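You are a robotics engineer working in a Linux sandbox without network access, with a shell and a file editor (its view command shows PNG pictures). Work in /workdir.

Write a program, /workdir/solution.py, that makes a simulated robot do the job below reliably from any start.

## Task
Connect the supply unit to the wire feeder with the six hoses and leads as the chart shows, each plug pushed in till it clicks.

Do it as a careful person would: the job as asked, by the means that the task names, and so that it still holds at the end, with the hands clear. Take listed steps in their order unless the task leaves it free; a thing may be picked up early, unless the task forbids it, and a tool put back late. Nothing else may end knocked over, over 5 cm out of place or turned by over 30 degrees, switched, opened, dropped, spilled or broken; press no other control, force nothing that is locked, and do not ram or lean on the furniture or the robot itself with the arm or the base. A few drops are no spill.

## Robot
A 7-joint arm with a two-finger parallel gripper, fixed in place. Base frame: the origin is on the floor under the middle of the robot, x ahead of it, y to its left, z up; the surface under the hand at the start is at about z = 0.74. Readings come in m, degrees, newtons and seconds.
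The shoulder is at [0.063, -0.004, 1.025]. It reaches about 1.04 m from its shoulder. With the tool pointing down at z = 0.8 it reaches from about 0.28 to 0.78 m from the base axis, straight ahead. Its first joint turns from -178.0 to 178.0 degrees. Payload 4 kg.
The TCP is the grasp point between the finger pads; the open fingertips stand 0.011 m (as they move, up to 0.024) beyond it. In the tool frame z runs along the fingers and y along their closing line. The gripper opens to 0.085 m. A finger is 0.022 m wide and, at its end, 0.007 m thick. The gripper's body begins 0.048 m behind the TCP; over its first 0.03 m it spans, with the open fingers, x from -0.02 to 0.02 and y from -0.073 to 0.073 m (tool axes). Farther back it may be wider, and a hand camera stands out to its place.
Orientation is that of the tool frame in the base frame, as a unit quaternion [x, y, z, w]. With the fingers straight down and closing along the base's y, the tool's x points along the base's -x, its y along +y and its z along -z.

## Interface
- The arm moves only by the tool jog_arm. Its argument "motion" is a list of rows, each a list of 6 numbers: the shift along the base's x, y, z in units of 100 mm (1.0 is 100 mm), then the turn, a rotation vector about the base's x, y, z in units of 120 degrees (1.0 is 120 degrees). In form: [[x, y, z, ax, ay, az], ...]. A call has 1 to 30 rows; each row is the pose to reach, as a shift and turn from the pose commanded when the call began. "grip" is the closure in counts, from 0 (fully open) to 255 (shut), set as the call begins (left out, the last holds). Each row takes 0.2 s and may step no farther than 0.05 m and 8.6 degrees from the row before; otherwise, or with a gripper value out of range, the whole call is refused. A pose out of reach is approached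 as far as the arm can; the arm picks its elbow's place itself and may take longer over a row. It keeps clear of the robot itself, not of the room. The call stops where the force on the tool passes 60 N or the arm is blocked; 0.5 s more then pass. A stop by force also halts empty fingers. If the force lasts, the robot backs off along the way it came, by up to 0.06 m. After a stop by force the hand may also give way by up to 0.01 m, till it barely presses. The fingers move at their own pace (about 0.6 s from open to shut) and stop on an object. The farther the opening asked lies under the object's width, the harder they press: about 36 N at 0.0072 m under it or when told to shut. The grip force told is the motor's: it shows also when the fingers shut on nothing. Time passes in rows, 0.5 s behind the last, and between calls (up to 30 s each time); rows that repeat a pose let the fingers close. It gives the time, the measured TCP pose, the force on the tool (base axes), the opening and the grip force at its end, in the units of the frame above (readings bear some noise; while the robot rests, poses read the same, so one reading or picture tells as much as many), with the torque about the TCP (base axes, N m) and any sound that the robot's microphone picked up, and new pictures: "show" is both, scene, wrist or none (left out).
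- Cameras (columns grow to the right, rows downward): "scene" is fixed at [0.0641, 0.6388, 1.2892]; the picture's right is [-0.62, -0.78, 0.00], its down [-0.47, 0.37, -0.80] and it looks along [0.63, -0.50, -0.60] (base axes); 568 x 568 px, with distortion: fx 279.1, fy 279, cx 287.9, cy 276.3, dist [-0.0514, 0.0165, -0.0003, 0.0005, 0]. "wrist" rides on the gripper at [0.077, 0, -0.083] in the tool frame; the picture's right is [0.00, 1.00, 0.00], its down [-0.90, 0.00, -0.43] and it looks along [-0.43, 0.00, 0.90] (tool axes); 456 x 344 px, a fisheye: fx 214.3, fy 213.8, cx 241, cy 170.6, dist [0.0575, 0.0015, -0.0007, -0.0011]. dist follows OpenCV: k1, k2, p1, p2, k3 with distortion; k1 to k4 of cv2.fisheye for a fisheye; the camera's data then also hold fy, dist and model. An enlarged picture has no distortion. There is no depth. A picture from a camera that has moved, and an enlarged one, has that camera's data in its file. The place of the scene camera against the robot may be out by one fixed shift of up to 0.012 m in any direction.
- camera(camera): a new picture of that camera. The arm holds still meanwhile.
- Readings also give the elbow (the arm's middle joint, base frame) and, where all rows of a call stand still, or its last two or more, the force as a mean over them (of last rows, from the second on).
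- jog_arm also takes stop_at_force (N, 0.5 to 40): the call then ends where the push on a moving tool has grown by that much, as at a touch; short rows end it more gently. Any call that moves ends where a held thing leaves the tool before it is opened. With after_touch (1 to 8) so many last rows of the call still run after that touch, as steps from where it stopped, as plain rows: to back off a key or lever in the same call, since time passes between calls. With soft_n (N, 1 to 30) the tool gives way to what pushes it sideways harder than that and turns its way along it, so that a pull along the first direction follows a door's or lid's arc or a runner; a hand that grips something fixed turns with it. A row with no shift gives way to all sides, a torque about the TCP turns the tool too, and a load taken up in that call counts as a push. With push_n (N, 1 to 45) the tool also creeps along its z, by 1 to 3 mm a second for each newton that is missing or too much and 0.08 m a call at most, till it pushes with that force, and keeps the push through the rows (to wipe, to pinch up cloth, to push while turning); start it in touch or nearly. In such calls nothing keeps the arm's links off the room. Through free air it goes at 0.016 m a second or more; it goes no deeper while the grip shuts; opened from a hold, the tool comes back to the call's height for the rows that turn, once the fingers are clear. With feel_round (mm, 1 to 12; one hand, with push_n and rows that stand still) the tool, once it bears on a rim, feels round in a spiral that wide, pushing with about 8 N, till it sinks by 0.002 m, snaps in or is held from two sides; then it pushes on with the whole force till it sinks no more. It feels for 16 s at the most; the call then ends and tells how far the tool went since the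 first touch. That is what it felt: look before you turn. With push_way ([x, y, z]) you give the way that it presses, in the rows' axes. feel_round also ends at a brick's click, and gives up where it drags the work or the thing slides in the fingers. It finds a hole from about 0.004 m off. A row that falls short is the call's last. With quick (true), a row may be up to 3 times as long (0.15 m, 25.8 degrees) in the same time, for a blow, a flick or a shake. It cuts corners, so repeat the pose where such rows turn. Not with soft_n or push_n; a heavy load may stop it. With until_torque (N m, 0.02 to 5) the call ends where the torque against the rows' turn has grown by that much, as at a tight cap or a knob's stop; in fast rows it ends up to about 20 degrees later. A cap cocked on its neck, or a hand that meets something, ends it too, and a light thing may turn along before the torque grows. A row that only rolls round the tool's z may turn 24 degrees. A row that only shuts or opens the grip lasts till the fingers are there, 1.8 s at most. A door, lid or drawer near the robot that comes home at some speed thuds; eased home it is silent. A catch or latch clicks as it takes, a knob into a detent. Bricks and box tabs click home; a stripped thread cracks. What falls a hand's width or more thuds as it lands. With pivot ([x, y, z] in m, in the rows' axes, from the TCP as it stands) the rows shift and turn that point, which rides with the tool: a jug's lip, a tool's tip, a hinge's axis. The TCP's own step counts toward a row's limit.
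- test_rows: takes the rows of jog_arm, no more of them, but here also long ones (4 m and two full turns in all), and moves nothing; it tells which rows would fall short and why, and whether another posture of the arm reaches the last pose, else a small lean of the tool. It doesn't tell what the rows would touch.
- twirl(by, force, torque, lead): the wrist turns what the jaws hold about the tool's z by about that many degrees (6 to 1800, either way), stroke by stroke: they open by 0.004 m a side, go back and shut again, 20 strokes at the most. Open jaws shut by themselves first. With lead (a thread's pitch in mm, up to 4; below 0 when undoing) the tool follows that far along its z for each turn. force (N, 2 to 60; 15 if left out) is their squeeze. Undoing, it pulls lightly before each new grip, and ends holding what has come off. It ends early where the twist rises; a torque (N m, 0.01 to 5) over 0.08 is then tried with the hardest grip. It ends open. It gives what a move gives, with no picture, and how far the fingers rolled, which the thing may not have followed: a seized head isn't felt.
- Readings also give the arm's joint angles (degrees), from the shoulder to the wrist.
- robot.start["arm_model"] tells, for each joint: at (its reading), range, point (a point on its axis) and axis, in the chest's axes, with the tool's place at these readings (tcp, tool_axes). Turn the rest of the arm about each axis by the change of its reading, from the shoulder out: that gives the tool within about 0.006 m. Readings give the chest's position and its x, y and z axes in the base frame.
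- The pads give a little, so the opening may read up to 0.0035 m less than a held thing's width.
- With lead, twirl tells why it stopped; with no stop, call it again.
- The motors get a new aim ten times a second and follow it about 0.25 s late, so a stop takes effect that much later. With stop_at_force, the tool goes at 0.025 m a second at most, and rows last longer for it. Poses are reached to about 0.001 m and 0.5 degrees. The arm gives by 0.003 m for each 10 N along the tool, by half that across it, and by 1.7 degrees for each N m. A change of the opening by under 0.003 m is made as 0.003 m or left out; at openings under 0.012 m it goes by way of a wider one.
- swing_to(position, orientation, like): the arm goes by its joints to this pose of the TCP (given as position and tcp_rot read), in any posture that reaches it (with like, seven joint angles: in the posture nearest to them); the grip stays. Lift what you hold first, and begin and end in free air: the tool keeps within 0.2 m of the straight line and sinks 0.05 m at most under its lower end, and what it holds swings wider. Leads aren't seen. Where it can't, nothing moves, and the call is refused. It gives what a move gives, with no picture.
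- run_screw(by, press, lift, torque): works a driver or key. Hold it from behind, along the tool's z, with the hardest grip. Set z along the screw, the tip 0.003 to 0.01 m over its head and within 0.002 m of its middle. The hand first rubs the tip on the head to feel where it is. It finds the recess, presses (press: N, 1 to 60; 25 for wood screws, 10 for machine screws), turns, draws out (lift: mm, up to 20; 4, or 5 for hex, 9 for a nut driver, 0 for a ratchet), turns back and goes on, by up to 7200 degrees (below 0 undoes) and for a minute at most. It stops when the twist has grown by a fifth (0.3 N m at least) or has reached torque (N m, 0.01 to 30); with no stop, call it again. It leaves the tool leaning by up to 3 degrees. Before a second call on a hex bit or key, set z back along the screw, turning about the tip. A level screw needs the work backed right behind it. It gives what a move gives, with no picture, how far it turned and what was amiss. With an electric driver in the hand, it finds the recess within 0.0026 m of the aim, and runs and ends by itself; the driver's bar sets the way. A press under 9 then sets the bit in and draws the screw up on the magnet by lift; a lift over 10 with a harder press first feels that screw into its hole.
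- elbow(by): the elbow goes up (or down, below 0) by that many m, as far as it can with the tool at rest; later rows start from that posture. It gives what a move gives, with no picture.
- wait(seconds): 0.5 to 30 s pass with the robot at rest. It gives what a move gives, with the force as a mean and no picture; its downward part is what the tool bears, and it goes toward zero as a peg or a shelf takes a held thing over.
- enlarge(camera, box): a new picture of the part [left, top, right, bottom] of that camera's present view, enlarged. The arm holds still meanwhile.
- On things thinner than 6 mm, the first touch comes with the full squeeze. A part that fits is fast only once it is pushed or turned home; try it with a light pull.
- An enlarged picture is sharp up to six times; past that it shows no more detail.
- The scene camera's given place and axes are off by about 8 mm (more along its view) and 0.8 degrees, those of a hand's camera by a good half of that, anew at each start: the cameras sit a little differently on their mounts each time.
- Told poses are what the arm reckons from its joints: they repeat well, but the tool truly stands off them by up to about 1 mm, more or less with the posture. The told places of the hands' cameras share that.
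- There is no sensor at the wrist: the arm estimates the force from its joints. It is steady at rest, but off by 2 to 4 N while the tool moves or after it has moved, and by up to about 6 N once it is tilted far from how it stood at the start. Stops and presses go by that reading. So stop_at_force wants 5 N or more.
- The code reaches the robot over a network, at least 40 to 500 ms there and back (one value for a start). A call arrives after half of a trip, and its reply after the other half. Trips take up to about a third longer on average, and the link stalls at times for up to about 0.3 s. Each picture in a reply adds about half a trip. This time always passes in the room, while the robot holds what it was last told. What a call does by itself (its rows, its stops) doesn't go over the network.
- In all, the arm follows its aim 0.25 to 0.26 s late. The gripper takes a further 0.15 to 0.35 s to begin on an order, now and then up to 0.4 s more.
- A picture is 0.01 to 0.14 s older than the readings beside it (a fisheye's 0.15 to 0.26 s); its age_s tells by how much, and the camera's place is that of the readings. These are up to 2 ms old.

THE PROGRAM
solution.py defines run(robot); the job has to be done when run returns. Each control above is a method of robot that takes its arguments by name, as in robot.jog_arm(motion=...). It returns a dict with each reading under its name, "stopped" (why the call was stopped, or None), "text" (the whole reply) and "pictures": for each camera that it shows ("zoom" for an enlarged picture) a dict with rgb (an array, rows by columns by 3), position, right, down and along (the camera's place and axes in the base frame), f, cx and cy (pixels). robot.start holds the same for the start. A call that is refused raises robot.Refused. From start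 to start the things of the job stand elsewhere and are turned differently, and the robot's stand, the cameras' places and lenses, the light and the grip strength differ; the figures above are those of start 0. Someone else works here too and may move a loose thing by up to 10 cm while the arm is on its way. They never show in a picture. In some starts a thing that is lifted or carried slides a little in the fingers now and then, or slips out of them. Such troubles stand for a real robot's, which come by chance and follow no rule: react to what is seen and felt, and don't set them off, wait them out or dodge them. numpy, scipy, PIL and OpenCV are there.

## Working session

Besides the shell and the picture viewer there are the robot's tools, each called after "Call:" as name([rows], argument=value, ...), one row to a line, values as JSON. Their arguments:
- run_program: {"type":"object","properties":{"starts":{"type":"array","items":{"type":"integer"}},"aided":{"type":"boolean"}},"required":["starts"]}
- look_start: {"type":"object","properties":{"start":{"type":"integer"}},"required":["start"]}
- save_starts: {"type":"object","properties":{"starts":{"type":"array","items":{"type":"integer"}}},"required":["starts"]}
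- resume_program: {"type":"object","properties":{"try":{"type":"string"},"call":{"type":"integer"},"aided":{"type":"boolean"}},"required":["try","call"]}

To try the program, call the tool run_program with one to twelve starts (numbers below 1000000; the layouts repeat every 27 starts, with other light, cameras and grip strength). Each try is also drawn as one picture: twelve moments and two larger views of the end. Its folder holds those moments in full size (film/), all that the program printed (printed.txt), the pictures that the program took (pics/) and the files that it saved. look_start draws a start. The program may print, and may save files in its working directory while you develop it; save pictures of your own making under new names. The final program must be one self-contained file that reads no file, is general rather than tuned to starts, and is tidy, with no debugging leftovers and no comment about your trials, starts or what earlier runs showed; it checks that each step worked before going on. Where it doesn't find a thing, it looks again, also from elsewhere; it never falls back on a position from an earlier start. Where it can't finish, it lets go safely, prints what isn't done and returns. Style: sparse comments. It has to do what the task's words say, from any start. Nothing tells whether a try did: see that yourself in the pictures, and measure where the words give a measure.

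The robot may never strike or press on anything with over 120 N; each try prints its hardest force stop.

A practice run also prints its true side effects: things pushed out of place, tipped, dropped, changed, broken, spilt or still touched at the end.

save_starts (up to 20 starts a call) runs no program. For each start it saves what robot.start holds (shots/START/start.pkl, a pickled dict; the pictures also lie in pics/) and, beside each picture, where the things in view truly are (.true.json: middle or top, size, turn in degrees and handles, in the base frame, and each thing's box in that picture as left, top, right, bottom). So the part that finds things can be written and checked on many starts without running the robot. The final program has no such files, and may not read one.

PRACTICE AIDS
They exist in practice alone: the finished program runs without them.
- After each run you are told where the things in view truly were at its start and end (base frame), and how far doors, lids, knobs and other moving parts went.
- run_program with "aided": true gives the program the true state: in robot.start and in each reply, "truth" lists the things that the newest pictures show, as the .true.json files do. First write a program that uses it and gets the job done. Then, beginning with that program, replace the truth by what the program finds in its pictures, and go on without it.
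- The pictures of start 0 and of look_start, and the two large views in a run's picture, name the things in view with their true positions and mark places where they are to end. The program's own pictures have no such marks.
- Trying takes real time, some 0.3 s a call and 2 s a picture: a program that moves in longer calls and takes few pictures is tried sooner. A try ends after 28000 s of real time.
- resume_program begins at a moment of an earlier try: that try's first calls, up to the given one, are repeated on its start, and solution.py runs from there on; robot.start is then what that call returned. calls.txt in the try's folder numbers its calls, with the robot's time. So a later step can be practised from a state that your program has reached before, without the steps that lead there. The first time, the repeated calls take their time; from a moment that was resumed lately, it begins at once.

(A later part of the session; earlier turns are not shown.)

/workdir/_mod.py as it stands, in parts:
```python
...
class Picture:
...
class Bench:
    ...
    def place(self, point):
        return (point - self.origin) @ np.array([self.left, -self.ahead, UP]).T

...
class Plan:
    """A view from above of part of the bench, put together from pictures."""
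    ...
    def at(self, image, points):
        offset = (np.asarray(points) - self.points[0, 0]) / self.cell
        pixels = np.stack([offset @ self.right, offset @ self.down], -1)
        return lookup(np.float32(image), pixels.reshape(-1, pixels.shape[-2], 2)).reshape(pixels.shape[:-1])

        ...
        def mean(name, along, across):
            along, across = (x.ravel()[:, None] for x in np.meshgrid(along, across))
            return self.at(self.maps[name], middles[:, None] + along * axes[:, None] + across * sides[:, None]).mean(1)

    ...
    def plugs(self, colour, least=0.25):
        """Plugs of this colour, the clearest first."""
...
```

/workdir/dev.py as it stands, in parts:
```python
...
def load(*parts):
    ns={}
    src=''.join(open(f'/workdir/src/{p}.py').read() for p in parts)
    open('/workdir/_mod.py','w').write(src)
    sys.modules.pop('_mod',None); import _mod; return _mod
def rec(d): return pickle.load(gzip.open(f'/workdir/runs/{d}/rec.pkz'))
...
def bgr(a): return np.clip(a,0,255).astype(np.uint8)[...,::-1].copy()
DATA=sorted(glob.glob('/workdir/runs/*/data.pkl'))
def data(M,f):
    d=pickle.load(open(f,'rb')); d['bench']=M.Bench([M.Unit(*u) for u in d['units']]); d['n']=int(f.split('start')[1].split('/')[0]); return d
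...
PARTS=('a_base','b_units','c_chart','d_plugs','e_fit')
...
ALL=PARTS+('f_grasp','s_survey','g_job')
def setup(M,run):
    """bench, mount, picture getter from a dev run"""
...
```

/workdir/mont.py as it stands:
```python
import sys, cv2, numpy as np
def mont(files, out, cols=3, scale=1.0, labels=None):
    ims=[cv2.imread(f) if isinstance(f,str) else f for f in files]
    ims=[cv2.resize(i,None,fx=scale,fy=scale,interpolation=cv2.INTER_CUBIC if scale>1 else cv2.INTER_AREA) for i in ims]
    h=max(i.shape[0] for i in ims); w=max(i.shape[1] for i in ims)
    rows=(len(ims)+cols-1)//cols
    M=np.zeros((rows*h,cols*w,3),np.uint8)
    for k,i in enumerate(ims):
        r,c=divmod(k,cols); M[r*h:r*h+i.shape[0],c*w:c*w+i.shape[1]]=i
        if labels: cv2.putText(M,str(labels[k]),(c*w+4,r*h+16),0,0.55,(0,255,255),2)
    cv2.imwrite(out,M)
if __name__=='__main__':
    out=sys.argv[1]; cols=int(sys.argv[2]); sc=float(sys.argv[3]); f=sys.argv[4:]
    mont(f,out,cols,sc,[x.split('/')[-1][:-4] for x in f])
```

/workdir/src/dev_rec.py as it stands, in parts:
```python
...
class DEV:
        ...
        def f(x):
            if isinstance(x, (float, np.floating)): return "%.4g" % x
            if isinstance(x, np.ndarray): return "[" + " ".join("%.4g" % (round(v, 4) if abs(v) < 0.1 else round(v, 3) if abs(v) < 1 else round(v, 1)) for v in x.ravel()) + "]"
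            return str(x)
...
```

View /workdir/v/a.png

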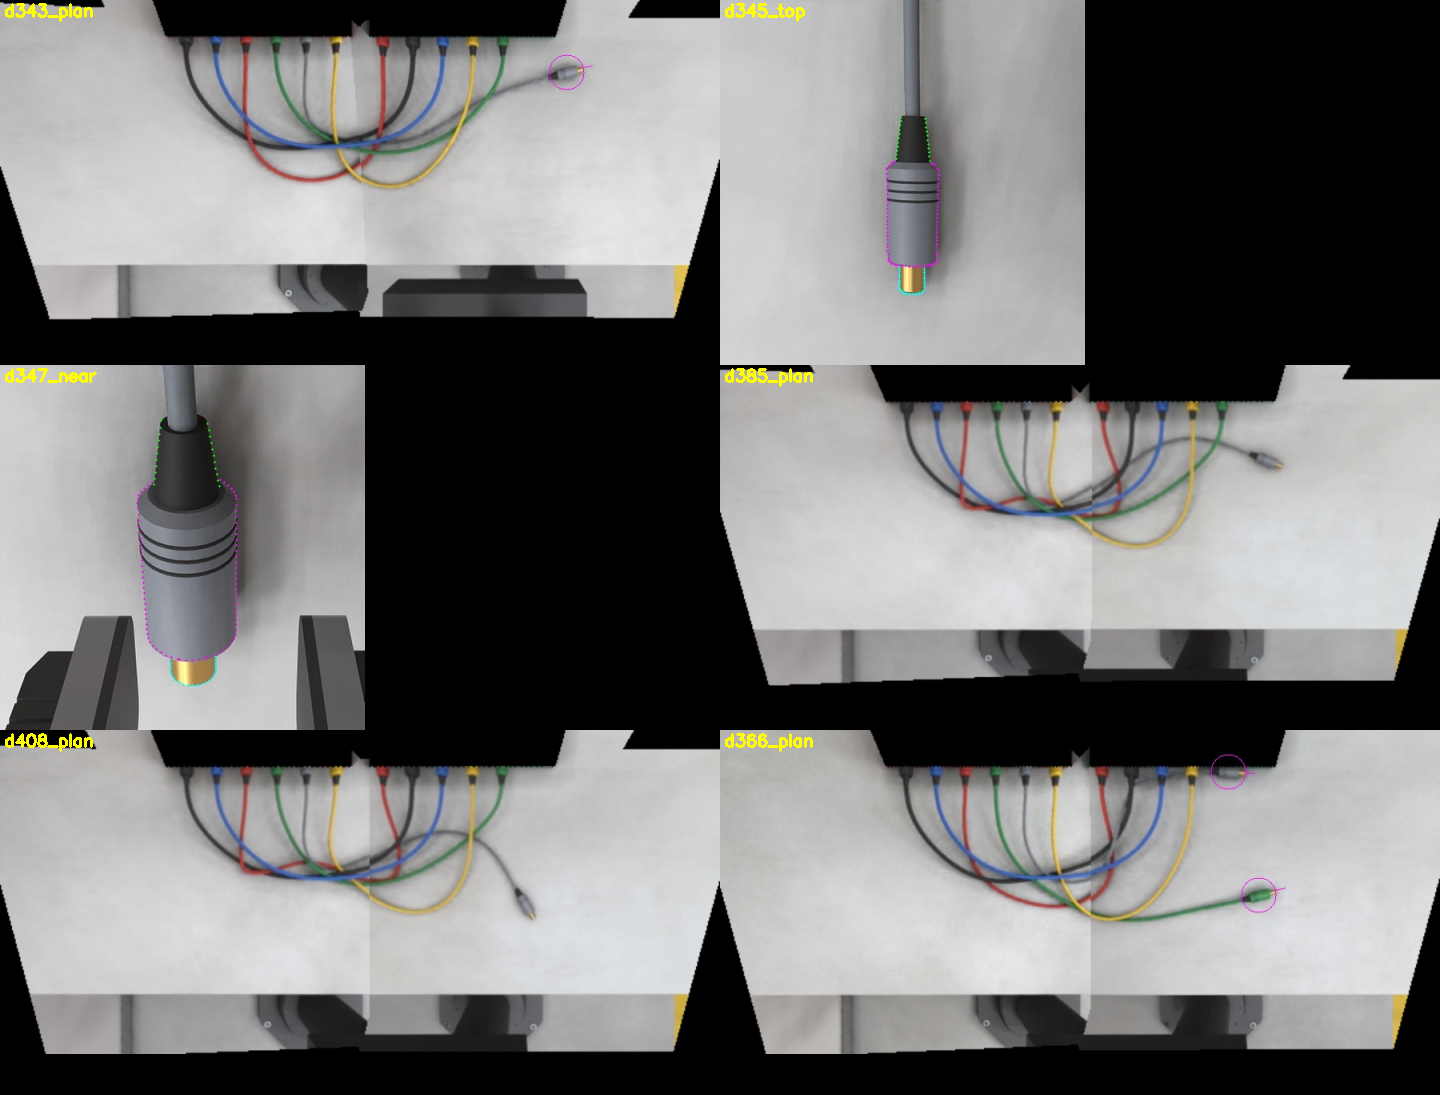

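```bash
cd /workdir && python3 - <<'E'
from dev import *
st,log=rec('013_start23')
for i in list(range(340,351))+list(range(355,363)):
    n,k,o=log[i]
    if n!='jog_arm': print(i+1,n); continue
    print(i+1,n,len(k['motion']),{a:b for a,b in k.items() if a!='motion'},o['time_s'],o['position'],o['contact_force'],o['joint angles'],o['elbow'])
print(log[348][2]['text'])
E
```

```text
341 enlarge
342 jog_arm 12 {} 648.7 [0.4125, 0.4854, 1.113] [0.2, -0.2, 0.9] [63.5, 44.4, 42.1, 32.4, 146.1, -107.3, -42.4] [0.199, 0.263, 1.322]
343 enlarge
344 jog_arm 18 {} 654.1 [0.5531, -0.1469, 0.876] [-0.7, -0.7, 1.2] [15.2, 46.7, 56.8, 88.6, 138.9, -67.0, -25.3] [0.3611, 0.0731, 1.3091]
345 enlarge
346 jog_arm 6 {'grip': 180} 656.6 [0.537, -0.0835, 0.8047] [-0.3, -0.5, 1.2] [28.0, 50.4, 56.1, 101.8, 134.1, -50.2, -30.1] [0.3531, 0.1469, 1.289]
347 enlarge
348 jog_arm 1 {} 658.7 [0.536, -0.0853, 0.7964] [-7.7, 0.7, 9.9] [27.4, 50.2, 54.8, 103.8, 131.8, -47.0, -27.9] [0.354, 0.143, 1.2901]
349 jog_arm 8 {'stop_at_force': 12} 659.9 [0.5368, -0.0853, 0.7948] [-0.1, 0.3, 0.9] [27.2, 49.8, 54.3, 104.8, 130.8, -45.5, -26.8] [0.3521, 0.141, 1.2931]
350 jog_arm 3 {} 661.1 [0.533, -0.0798, 0.8395] [0.2, 0.1, 0.5] [30.6, 45.8, 58.9, 103.5, 136.0, -50.7, -30.6] [0.3269, 0.1478, 1.3139]
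351 jog_arm 15 {} 664.7 [0.4323, -0.0105, 1.1103] [-1.0, -1.1, 0.4] [36.9, 15.6, 52.2, 82.0, 169.5, -94.1, 14.3] [0.159, 0.0653, 1.429]
356 jog_arm 18 {} 675.2 [0.5449, -0.1478, 0.8753] [0.1, -0.3, 1.1] [15.9, 47.3, 59.0, 89.6, 137.6, -68.2, -26.5] [0.3629, 0.0779, 1.3059]
357 enlarge
358 jog_arm 6 {'grip': 180} 677.7 [0.5314, -0.0841, 0.8041] [-0.1, -0.6, 1.5] [28.7, 51.2, 57.8, 102.0, 133.1, -51.7, -29.6] [0.355, 0.1519, 1.2841]
359 enlarge
360 jog_arm 1 {} 679.6 [0.5315, -0.0856, 0.7926] [-2.6, 0.1, 2.7] [27.0, 51.7, 56.0, 102.6, 131.3, -50.3, -27.6] [0.361, 0.1439, 1.2819]
361 jog_arm 8 {'stop_at_force': 12} 680.8 [0.5316, -0.0864, 0.7915] [-3.3, -1.5, 2.0] [26.6, 51.6, 55.7, 102.8, 130.9, -50.1, -27.3] [0.361, 0.142, 1.282]
362 jog_arm 4 {} 682.3 [0.531, -0.0817, 0.8359] [-0.1, -1.0, 0.4] [29.4, 48.0, 59.9, 100.7, 136.1, -55.7, -31.1] [0.3399, 0.148, 1.3022]
363 jog_arm 15 {} 685.9 [0.4329, -0.0096, 1.1094] [-0.3, -0.8, 1.3] [38.1, 15.6, 53.0, 82.3, 169.7, -93.5, 14.5] [0.158, 0.0671, 1.4289]
time_s: 659.9
position: [0.5368, -0.0853, 0.7948]
tcp_rot: [0.617, 0.784, -0.023, 0.066]
contact_force: [-0.1, 0.3, 0.9]
wrist_torque: [0.01, -0.03, 0.1]
grip_width: 0.0248
grip_force: 0.2
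joint angles: [27.2, 49.8, 54.3, 104.8, 130.8, -45.5, -26.8]
elbow: [0.3521, 0.141, 1.2931]
joints allow a turn about the tool's z of: [160.0, -240.0]
chest position: [0.0002, -0.0001, 1.0249]
chest axes: [[1.0, 0.0, 0.0], [0.0, 1.0, 0.0], [0.0, 0.0, 1.0]]
stopped in row 3: the force on the tool changed by as much as was asked; the commanded pose now lies on the row's line, as far along as the tool got
```

```bash
cd /workdir && for s in 0 3 21; do echo "#### $s"; grep -nE "TROUBLE|===|---|free place|by body|!" runs/013_start$s/log.txt | cut -d: -f2- | cut -c1-110 | grep -v snap; done; grep -h " down " runs/013_start*/log.txt | awk '{print}' | sed 's/[][]//g' | awk '{ if ($5<-0.002 || $4>0.0012 || $4<-0.0012 || $3>0.0012|| $3<-0.0012) print}'
```

```text
#### 0
28 === connect the red plug in socket 1 of the wire feeder
56 === connect the yellow plug in socket 6 of the supply unit
82 === connect the black plug in socket 2 of the wire feeder
108 === connect the grey plug in socket 5 of the supply unit
144 === connect the blue plug in socket 3 of the wire feeder
182 === connect the yellow plug in socket 4 of the wire feeder
208 === connect the green plug in socket 5 of the wire feeder
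245 === connect the grey plug in socket 6 of the wire feeder
282 === connect the green plug in socket 4 of the supply unit
307 === connect the red plug in socket 3 of the supply unit
313   ! jog_arm stopped in row 3: the force on the tool changed by as much as was asked; the commanded pose no
313 TROUBLE the fingers met something beside the red plug
319 === connect the red plug in socket 3 of the supply unit
326 free place [0.284 0.101 0.0084] 60 0.5864 length 0.004
335 === connect the red plug in socket 3 of the supply unit
363 === connect the blue plug in socket 2 of the supply unit
389 === connect the black plug in socket 1 of the supply unit
397   ! jog_arm stopped in row 3: the held thing left the tool; the commanded pose is now the measured one []
397 TROUBLE the black lead is caught
404 === connect the black plug in socket 1 of the supply unit
412   ! jog_arm stopped in row 3: the held thing left the tool; the commanded pose is now the measured one []
412 TROUBLE the black lead is caught
419 --- free the black plug in socket 1 of the supply unit [0.343 0.168 0.011]
419 by body 0 by cable (np.float64(0.7298400539364918), array([0.294     , 0.188     , 0.00533957]))
425 free place [0.351 0.211 0.011] 30 0.07682 length 0.05623
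434 === connect the black plug in socket 1 of the supply unit
#### 3
28 === connect the yellow plug in socket 6 of the supply unit
56 === connect the grey plug in socket 5 of the supply unit
80 === connect the green plug in socket 4 of the supply unit
106 === connect the red plug in socket 3 of the supply unit
112   ! jog_arm stopped in row 7: the force on the tool changed by as much as was asked; the commanded pose no
112 TROUBLE the fingers met something beside the red plug
118 --- free the red plug in socket 1 of the wire feeder [-0.331 0.038 0.009]
118 by body 1.65 by cable None
126 free place [-0.185 0.16 0.0094] 0 1.128 length 0.01503
135 === connect the red plug in socket 1 of the wire feeder
162 === connect the red plug in socket 3 of the supply unit
188 === connect the blue plug in socket 2 of the supply unit
213 === connect the black plug in socket 1 of the supply unit
239 === connect the black plug in socket 2 of the wire feeder
265 === connect the blue plug in socket 3 of the wire feeder
290 === connect the yellow plug in socket 4 of the wire feeder
316 === connect the green plug in socket 5 of the wire feeder
323 TROUBLE the green plug was missed
330 === connect the green plug in socket 5 of the wire feeder
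358 === connect the grey plug in socket 6 of the wire feeder
#### 21
30 === connect the yellow plug in socket 6 of the supply unit
58 === connect the grey plug in socket 5 of the supply unit
83 === connect the green plug in socket 4 of the supply unit
108 === connect the red plug in socket 1 of the wire feeder
139 === connect the black plug in socket 2 of the wire feeder
166 === connect the blue plug in socket 3 of the wire feeder
203 === connect the yellow plug in socket 4 of the wire feeder
235 === connect the green plug in socket 5 of the wire feeder
273 === connect the grey plug in socket 6 of the wire feeder
304 --- free the red plug in socket 3 of the supply unit [0.369 0.02 0.009]
304 by body 2.963 by cable (np.float64(1.776631795329171), array([0.268, 0.08 , 0.004]))
310   ! jog_arm stopped in row 4: the force on the tool changed by as much as was asked; the commanded pose no
310 TROUBLE the fingers met something beside the red plug
316 --- free the red plug in socket 3 of the supply unit [0.368 0.0215 0.009]
316 by body 2.613 by cable (np.float64(1.637418847594265), array([0.282, 0.072, 0.004]))
322 free place [0.243 0.103 0.009] 0 1.022 length 0.1005
331 --- free the red plug in socket 3 of the supply unit [0.319 0.103 0.009]
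331 by body None by cable (np.float64(1.6093464483994202), array([0.246, 0.166, 0.004]))
337 free place [0.235 0.137 0.009] 0 0.6437 length 0.1225
346 --- free the black plug in socket 1 of the supply unit [0.203 0.0884 0.011]
346 by body None by cable (np.float64(3.217004063502528), array([-0.094,  0.088,  0.004]))
352 free place [0.0943 0.106 0.011] 0 5.502 length 0.3061
353   ! jog_arm stopped in row 3: the force on the tool changed by as much as was asked; the commanded pose no
353 TROUBLE the black lead is caught
360 --- free the black plug in socket 1 of the supply unit [0.204 0.0881 0.011]
360 by body None by cable (np.float64(3.228142152287738), array([-0.094,  0.092,  0.004]))
366 free place [0.0977 0.105 0.011] 0 5.793 length 0.3095
367   ! jog_arm stopped in row 3: the force on the tool changed by as much as was asked; the commanded pose no
367 TROUBLE the black lead is caught
374 --- free the black plug in socket 1 of the supply unit [0.208 0.0889 0.011]
374 by body None by cable (np.float64(3.255935688308784), array([-0.094,  0.088,  0.004]))
380 free place [0.102 0.106 0.011] 0 5.631 length 0.313
381   ! jog_arm stopped in row 3: the force on the tool changed by as much as was asked; the commanded pose no
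381 TROUBLE the black lead is caught
388 --- free the black plug in socket 1 of the supply unit [0.208 0.0893 0.011]
388 by body None by cable (np.float64(3.23625947946363), array([-0.092,  0.092,  0.004]))
394 free place [0.101 0.106 0.011] 0 5.709 length 0.3125
395   ! jog_arm stopped in row 3: the force on the tool changed by as much as was asked; the commanded pose no
395 TROUBLE the black lead is caught
402 --- free the red plug in socket 3 of the supply unit [0.19 0.069 0.009]
402 by body None by cable (np.float64(1.65752948946293), array([0.158, 0.166, 0.004]))
408 free place [0.0553 0.241 0.009] 0 2.784 length 0.1231
417 === connect the red plug in socket 3 of the supply unit
445 --- free the blue plug in socket 2 of the supply unit [0.162 0.371 0.009]
445 by body False by cable (np.float64(2.657791721634027), array([-0.064,  0.348,  0.004]))
450   ! jog_arm stopped in row 8: the force on the tool changed by as much as was asked; the commanded pose no
451 free place [0.0143 0.29 0.009] 0 1.177 length 0.2115
453   ! jog_arm stopped in row 9: the force on the tool changed by as much as was asked; the commanded pose no
460 === connect the blue plug in socket 2 of the supply unit
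488 --- free the black plug in socket 1 of the supply unit None
488 by body None by cable (np.float64(1.5850777089797916), array([-0.09 ,  0.334,  0.004]))
494 free place [-0.0907 0.301 0.009] 0 0.6553 length 0.09657
496   ! jog_arm stopped in row 9: the force on the tool changed by as much as was asked; the commanded pose no
503 === connect the black plug in socket 1 of the supply unit
62 down -0.0003 -0.0047 -0.002 -3.5 -1.1 4.7
88 down -0.0004 0.0057 -0.0007 0.5 0.2 0.3
114 down -0.0008 -0.0045 -0.002 -0.9 -1.3 0.5
150 down -0.0009 0.0044 -0.0014 -0.7 -1.1 1.4
188 down 0.0001 0.005 -0.0002 -0.7 0.2 -1
214 down -0.0001 0.0063 -0.0014 -0.7 -0.8 0.4
251 down -0.0011 0.0049 -0.0009 -1.4 1.5 0.3
288 down 0.001 -0.0056 -0.0012 -0.8 0.4 -1.1
313 down -0.0055 -0 -0.0249 -1.6 0.1 0.4
369 down -0.0007 -0.0058 -0.0011 0.1 -1.1 0.7
395 down -0.0028 -0.0058 -0.0011 -0.3 -2.6 -0.3
62 down 0.0002 -0.0045 -0.0006 -1 1.8 3.5
87 down -0.0004 -0.0058 -0.0008 -0.8 2.7 2.4
113 down -0.0007 -0.0064 -0.0005 -1.7 0.7 3
193 down -0.0008 -0.0055 0.0001 -0.2 0.5 2.3
219 down 0.0023 -0.0057 -0.0012 -3 -0.3 5.3
263 down -0.0031 0.0057 0.0004 0.9 1.9 1.2
290 down 0.0012 0.0077 -0.0044 0.3 1.6 3.3
328 down 0.0017 -0.0045 -0.0011 -0.4 0.4 8.3
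371 down -0.0055 0.0003 -0.0009 -0.8 -1.2 4.2
398 down 0.0034 0.0001 -0.0014 -0.3 1.2 3.4
452 down -0.0061 -0.0004 -0.0009 -1.5 -0.3 6.1
466 down 0.0032 0.0009 -0.0012 0 1.5 1.6
64 down -0.0004 -0.0056 -0.0003 -1.1 -2 1.8
89 down 0 -0.0062 -0.0006 -1.6 -0.5 0.8
114 down 0 0.0051 -0.0004 -2.6 0 2.6
145 down 0.0005 0.0051 -0.0014 -1.2 -3.2 3.8
172 down 0.0005 0.0063 -0.0023 -1 -2 1.8
209 down -0.0026 0.0058 -0.0014 -1.2 -2.2 2.7
241 down -0 0.0069 -0.0023 -2.7 -0.8 1.9
279 down -0.0017 0.007 -0.0012 -1 -0.5 3.4
310 down -0.0085 -0.0035 -0.0194 -0.8 -1.6 1.1
365 down 0.0007 0 -0.0022 -0.6 0.1 1.3
379 down 0.0005 0.0001 -0.003 -0.4 -1.5 1.6
393 down 0.0012 -0.0008 -0.003 -1.6 -0.3 3
407 down 0.0005 -0.001 -0.0021 -0.5 -0.8 1.8
450 down 0.001 -0.0062 -0.0027 -1.5 -1.6 2.2
493 down -0.0052 -0.0024 0.0009 -2.4 -1.3 2.2
63 down -0.0005 0.0058 0.0001 -0.5 -1.5 1.4
89 down -0.0006 0.0054 -0.0002 -1.2 -0.3 0
115 down 0.0004 -0.0059 0.0004 -0.3 -1.1 0.4
140 down -0.0016 0.007 -0.0007 -1.1 -0.6 1.5
165 down -0.0012 -0.0059 -0.0011 -0.5 -0.2 2.5
190 down -0.002 -0.0046 -0.0005 0.2 0.3 0.7
216 down 0.0024 -0.0073 -0.0008 -0.2 -0.5 1.2
241 down -0.002 -0.0064 -0.0007 -0.8 -0.3 -0.5
269 down 0.0064 -0.0112 -0.0082 0.2 0 3
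324 down -0.0017 0.0065 -0.0007 -0.7 -0.8 1.6
349 down -0.002 0.0057 -0.0278 -0.1 0.3 0.9
361 down -0.0009 -0.0006 -0.0241 -3.3 -1.5 2
381 down 0.0005 0.0003 -0.0244 -2.5 0.1 2.6
393 down -0.0012 -0.0011 -0.0249 -2 -1.1 2
413 down 0.0006 0.0006 -0.0247 -2.1 -0.4 2.5
425 down -0.0006 -0.0007 -0.0238 -4.1 -0.4 2.2
62 down 0.0007 -0.006 0.0003 0.4 0.9 2.6
86 down 0.0002 -0.0048 -0.0002 0.6 -1 1.3
112 down -0.0005 -0.0051 -0.0061 -1.9 1.8 1.5
125 down 0.0015 -0.0011 0.0003 1.1 0.1 2.8
141 down 0.0002 0 -0.0027 0 -0.7 5.2
168 down 0.0007 -0.0054 -0.0003 1.9 1.6 1.5
194 down 0.0004 -0.0061 -0.0002 1.8 -0.7 1.1
219 down -0.0004 -0.0064 -0.0006 0.6 -0.7 0.9
245 down -0.0018 0.005 -0.0004 0.2 0.4 2.1
271 down 0.0002 0.0046 -0.0001 0.2 -0.1 1.2
296 down -0.0012 0.0042 -0.0004 0.8 0.1 1.8
322 down -0.0025 0.0059 -0.0007 0.7 -0.4 1.4
364 down -0.0043 0.0042 0.0007 0.7 -0.5 2.4
62 down -0.0003 0.004 -0.0007 0.7 -0.9 0.7
89 down -0.0005 0.0053 -0.0008 0.3 -0.5 1.1
114 down -0 0.0048 -0.0018 0 -0.3 1.5
153 down 0.0018 -0.0057 -0.0056 0.1 -2.6 6.7
220 down -0.0009 -0.0059 0 0.6 -0.6 2.2
245 down -0.0001 -0.0046 -0.0005 -0.1 0.8 -0.6
270 down -0.0021 -0.0055 -0.0013 0.9 -0.2 -0.1
295 down -0.003 -0.0052 -0.0013 0.6 0 -0.6
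339 down 0.0012 -0.0049 0.0005 0.5 -0.2 0.6
365 down -0.0014 -0.0058 -0.0001 0 0.6 -0.6
```

```bash
cd /workdir && cat > plans.py <<'E'
import sys,glob,cv2
from mont import mont
run=sys.argv[1]; a=int(sys.argv[2]) if len(sys.argv)>2 else 0; b=int(sys.argv[3]) if len(sys.argv)>3 else 9999
fs=[f for f in sorted(glob.glob(f'runs/{run}/d*_plan.jpg'),key=lambda f:int(f.split('/d')[-1].split('_')[0])) if a<=int(f.split('/d')[-1].split('_')[0])<=b]
ims=[cv2.imread(f)[20:370,90:810] for f in fs]
mont(ims,'v/a.png',3,0.62,[f.split('/')[-1][:4] for f in fs])
E
python3 plans.py 013_start1 0 400 && cp v/a.png v/b.png && python3 plans.py 013_start21 200 600
```

```text
(no output)
```

View /workdir/v/b.png

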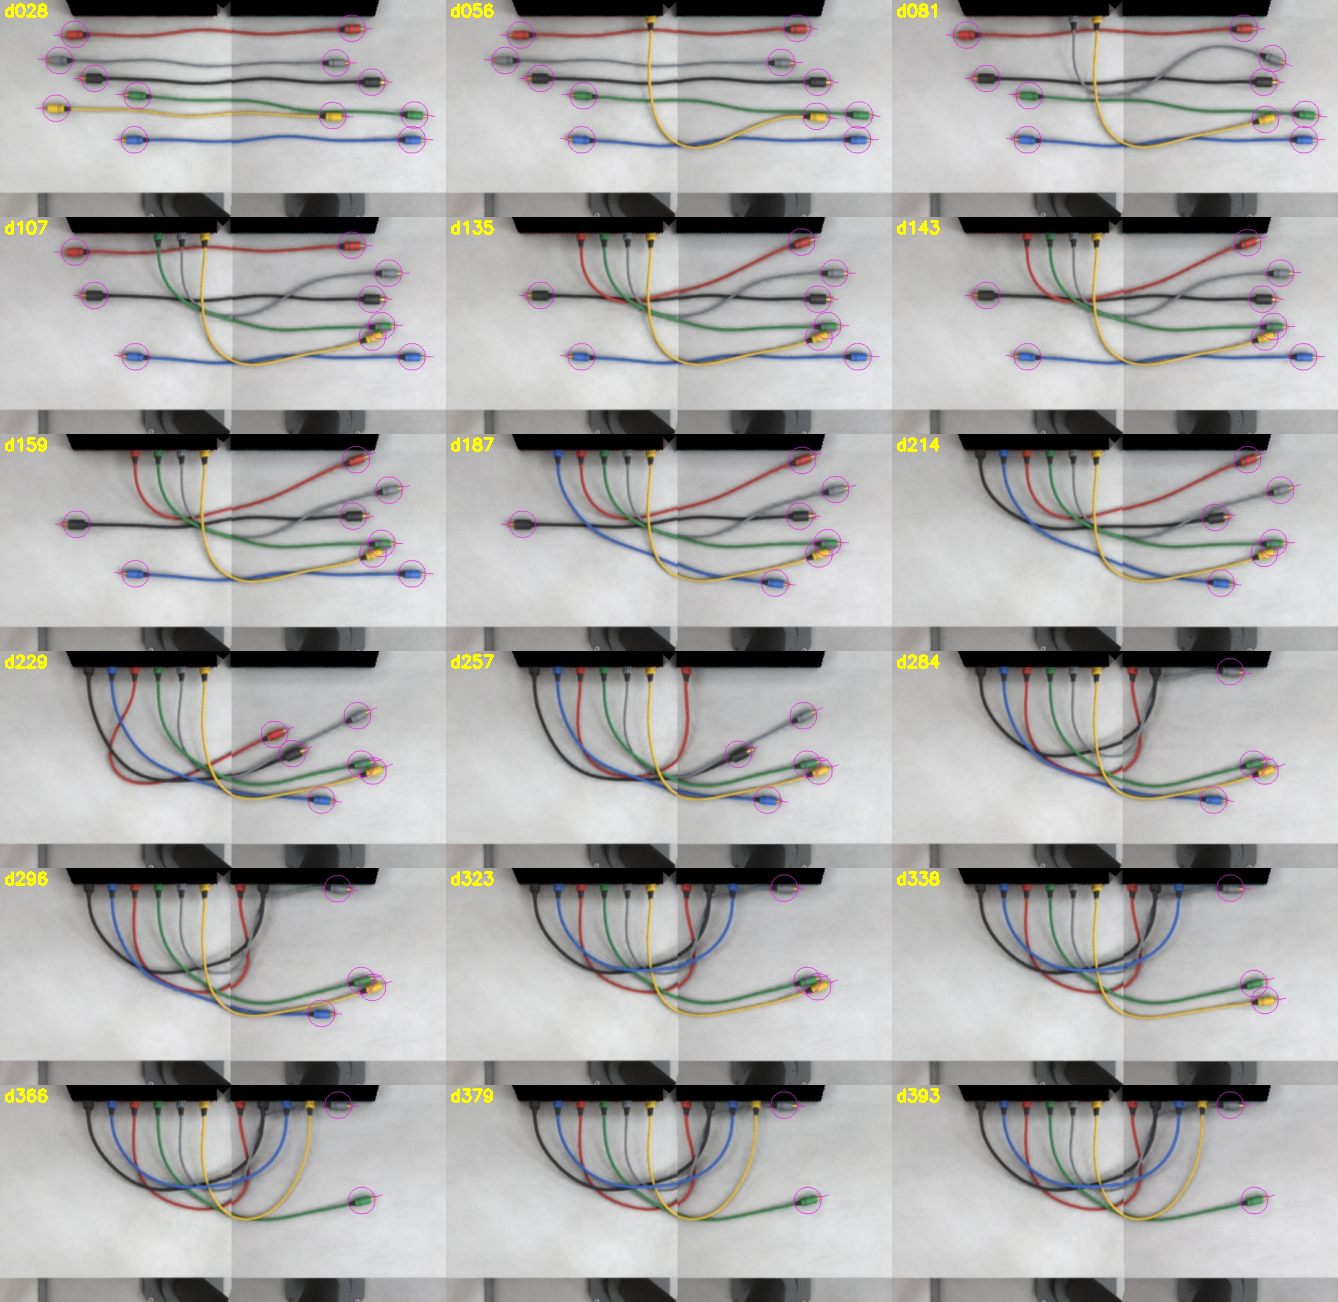

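View /workdir/v/a.png

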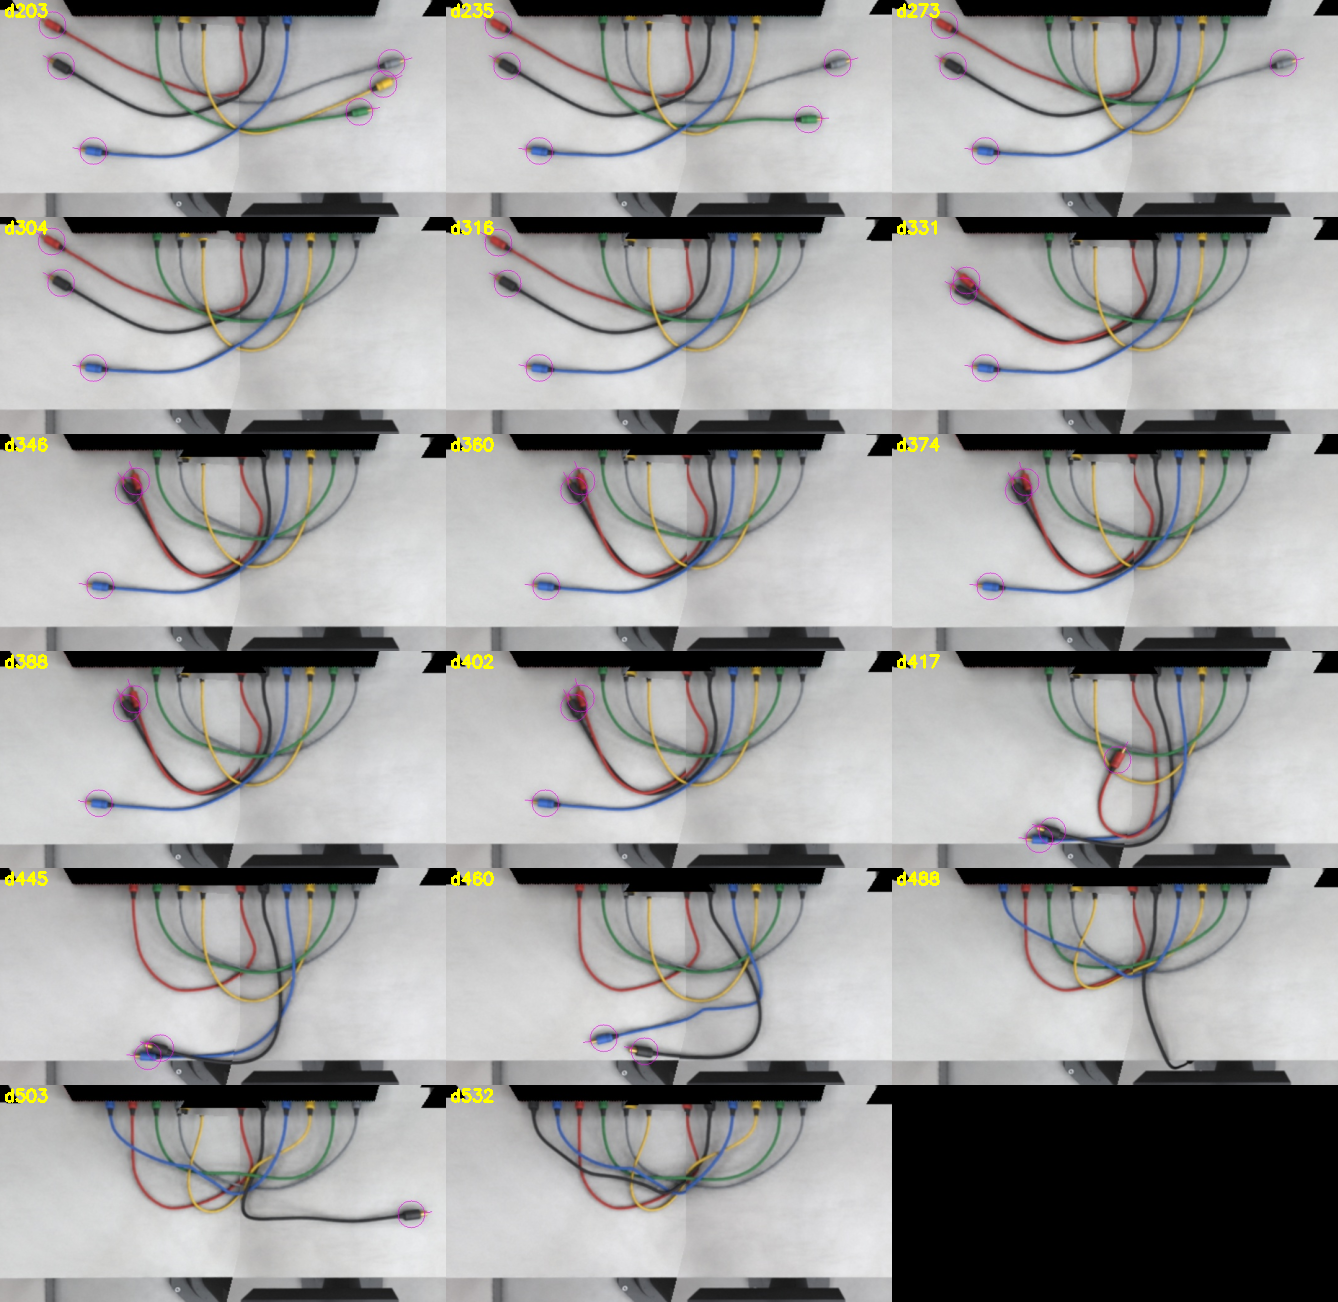

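```bash
cd /workdir && cat src/t_collect.py | head -30; python3 - <<'E'
from dev import *
M=load(*PARTS)
ims=[];lab=[]
for f in DATA:
    d=data(M,f); b=d['bench']
    if d['n'] in (1,21,23): continue
    pics=[M.Picture(d[k],d['mount']) for k in ('Lz','Rz')]
    pl=M.Plan(b,pics,(-0.5,0.5),(-0.03,0.45),0.0022)
    ims.append(bgr(pl.rgb*210)); lab.append(d['n'])
mont(ims,'v/a.png',3,1.0,lab)
E
cd runs/013_start1; python3 ../../mont.py ../../v/b.png 4 0.6 d259_top.jpg d261_near.jpg d26[5-9]_hand.jpg
```

```text
def run(robot):
    import pickle
    arm = Arm(robot)
    bench, pictures = survey(arm)
    out = dict(mount=arm.mount, units=[(u.middle, u.heading) for u in bench.units], plugs=[])
    over = []
    for u in (0.26, -0.26):
        arm.move(*viewpoint(bench.point(u, 0.23), 0.46, bench.heading, -6, 6))
        over.append(arm.close_up([bench.point(u + a, b) for a in (-0.25, 0.25) for b in (0.0, 0.46)]))
    out["over"] = [(p.data, p.hand) for p in over]
    plan = Plan(bench, over, (-0.56, 0.56), (-0.05, 0.48))
    arm.grip(0.03)
    for colour in COLOURS:
        found = [p for p in plan.plugs(colour, 0.4) if 0.08 < bench.place(p.middle)[1] < 0.3]
        for plug in found[:1]:
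            arm.move(*viewpoint(plug.middle, 0.17, plug.heading, 0, 8))
            top = arm.close_up([plug.middle + 0.04 * level(a) for a in range(0, 360, 45)])
            t1 = arm.reply, arm.robot.camera(camera="scene").get("truth")
            rot = attitude(plug.heading, 8)
            arm.move(plug.middle - rot.apply([0, 0, 0.045]), rot, settle=2)
            near = arm.close_up([plug.middle + 0.035 * level(a) for a in range(0, 360, 45)])
            out["plugs"].append((colour, plug.middle, plug.axis, [(p.data, p.hand) for p in (top, near)], t1[1]))
            arm.shift(0.08 * UP)
    pickle.dump(out, open("close.pkl", "wb"))
```

View /workdir/v/a.png

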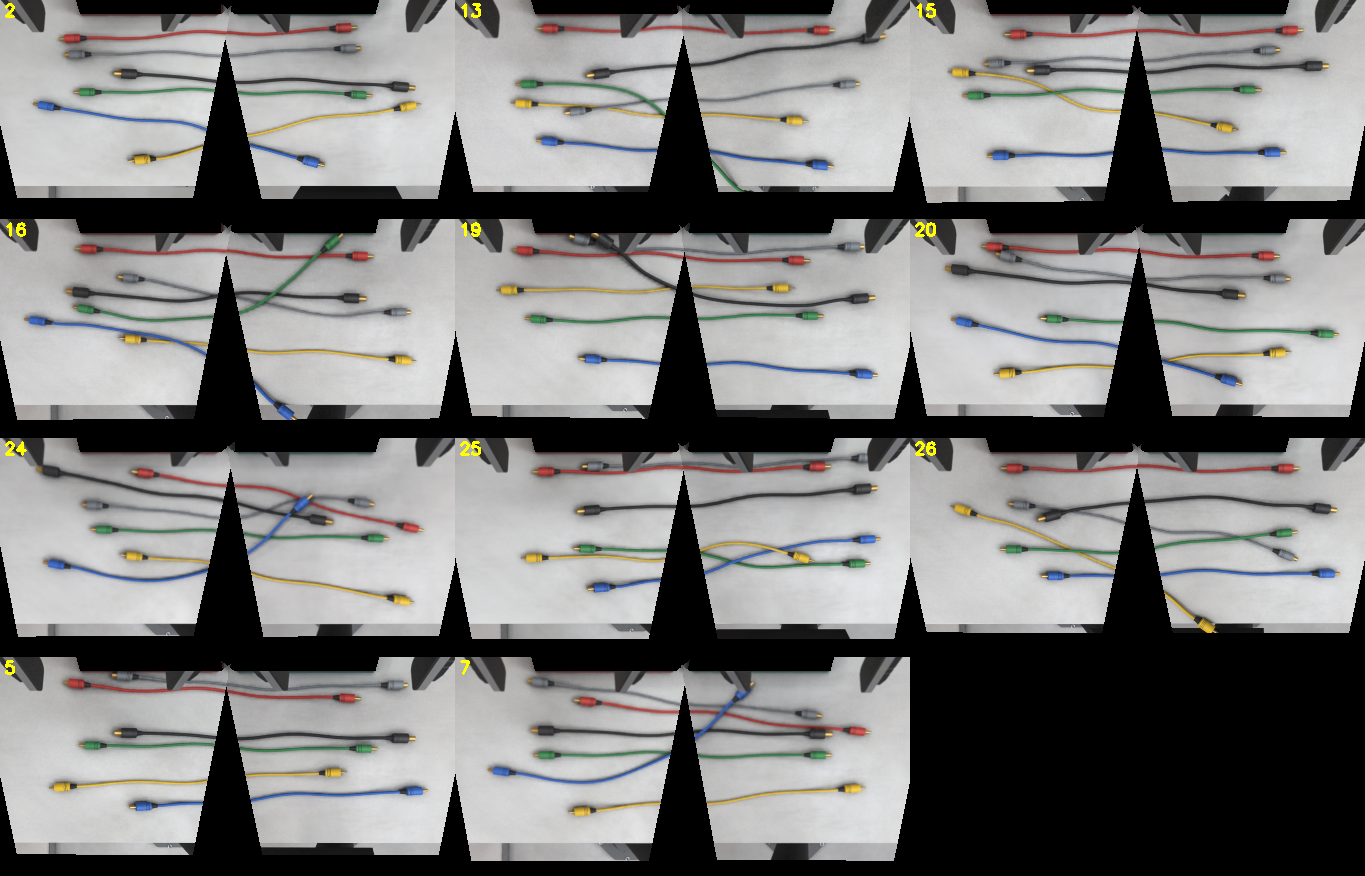

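View /workdir/v/b.png

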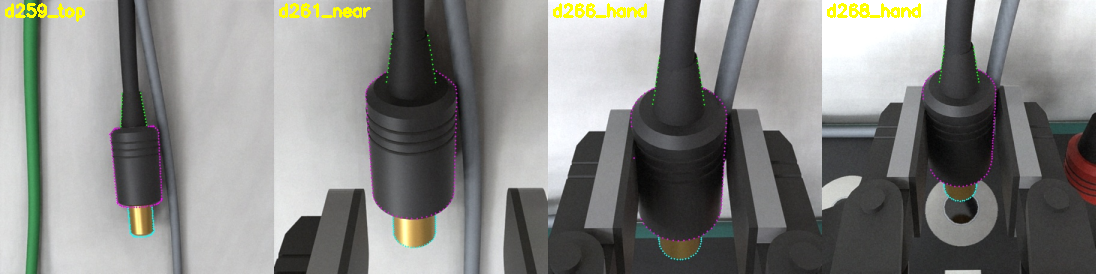

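```bash
cd /workdir
python3 - <<'E'
from dev import *
class D:
    def __getattr__(s,n): return lambda *a,**k: None
M=load(*ALL); M.DEV=D()
ims=[]
for run,i,uv in [('013_start4',385,(-0.312-0.05,0.11)),('013_start4',408,(-0.29,0.26)),('013_start23',343,(-0.344,0.06)),('013_start1',257,(-0.32,0.1)),('013_start0',245,None),('013_start3',358,None),('013_start21',273,None)]:
    b,pic,log=setup(M,run)
    ps=[pic(i-2),pic(i)]
    pl=M.Plan(b,ps,(-0.6,0.6),(-0.06,0.48))
    pp=pl.plugs('grey',0.02)
    print(run,i,[(round(p.score,2),b.place(p.middle)[:2]) for p in pp[:3]])
    p=pp[0]
    c=np.array([pl.at(pl.rgb[...,k],p.middle[None,None]+np.linspace(-.008,.012,5)[None,:,None]*p.axis)[0].mean() for k in range(3)])
    t=np.array([pl.at(pl.rgb[...,k],p.middle[None,None]+np.array([-.03,.03])[None,:,None]*np.cross(M.UP,p.axis))[0].mean() for k in range(3)])
    r,g,bb=np.log(pl.rgb+.03).transpose(2,0,1); depth=np.hypot(r-g,bb-g)
    print('  grey',c,np.log((c[2]+.03)/(c[0]+.03)),'table',t,np.log((t[2]+.03)/(t[0]+.03)),'depth99.7',np.percentile(depth[pl.maps['blue']>.5],90),np.percentile(depth[pl.maps['red']>.5],90))
    im=np.clip(128+(bb-r)*800,0,255)*pl.seen
    ims.append(bgr(np.dstack([im]*3))[20:240,40:560])
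mont(ims,'v/a.png',2,1.2)
E
```

```text
013_start4 385 [(0.27, array([-0.3092,  0.0985])), (0.03, array([0.074 , 0.0082]))]
  grey [0.625  0.6445 0.674 ] 0.0721295 table [0.9126 0.9129 0.9038] -0.0094228685 depth99.7 0.6708897 0.88508654
013_start4 408 [(0.16, array([-0.2745,  0.2294]))]
  grey [0.6837 0.7025 0.7341] 0.068153016 table [0.9997 1.0039 1.0075] 0.0075579653 depth99.7 0.67519134 0.88432086
013_start23 343 [(0.66, array([-0.3441,  0.061 ]))]
  grey [0.674  0.6974 0.7373] 0.086186916 table [0.875  0.8772 0.8761] 0.0012473429 depth99.7 0.6905065 0.9382563
013_start1 257 [(0.6, array([-0.289 ,  0.1066])), (0.03, array([0.075, 0.006]))]
  grey [0.6319 0.6584 0.694 ] 0.08958513 table [0.9173 0.9194 0.9247] 0.007714716 depth99.7 0.70784855 0.89809406
013_start0 245 [(0.65, array([-0.3281,  0.095 ])), (0.09, array([-0.271,  0.436])), (0.09, array([-0.2892,  0.4295]))]
  grey [0.6431 0.6735 0.7087] 0.09306373 table [0.9071 0.9159 0.9125] 0.00569341 depth99.7 0.6934463 0.8875323
013_start3 358 [(0.7, array([-0.3458,  0.0747])), (0.04, array([0.072 , 0.0068]))]
  grey [0.5975 0.6182 0.6546] 0.08721027 table [0.8846 0.8861 0.8887] 0.0044686934 depth99.7 0.6959323 0.9167342
013_start21 273 [(0.73, array([-0.3621,  0.1025])), (0.12, array([0.0931, 0.3911])), (0.1, array([-0.314 ,  0.3898]))]
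  grey [0.644  0.6721 0.7095] 0.09281463 table [0.9134 0.9145 0.9146] 0.0012412709 depth99.7 0.71721905 0.92019814
```

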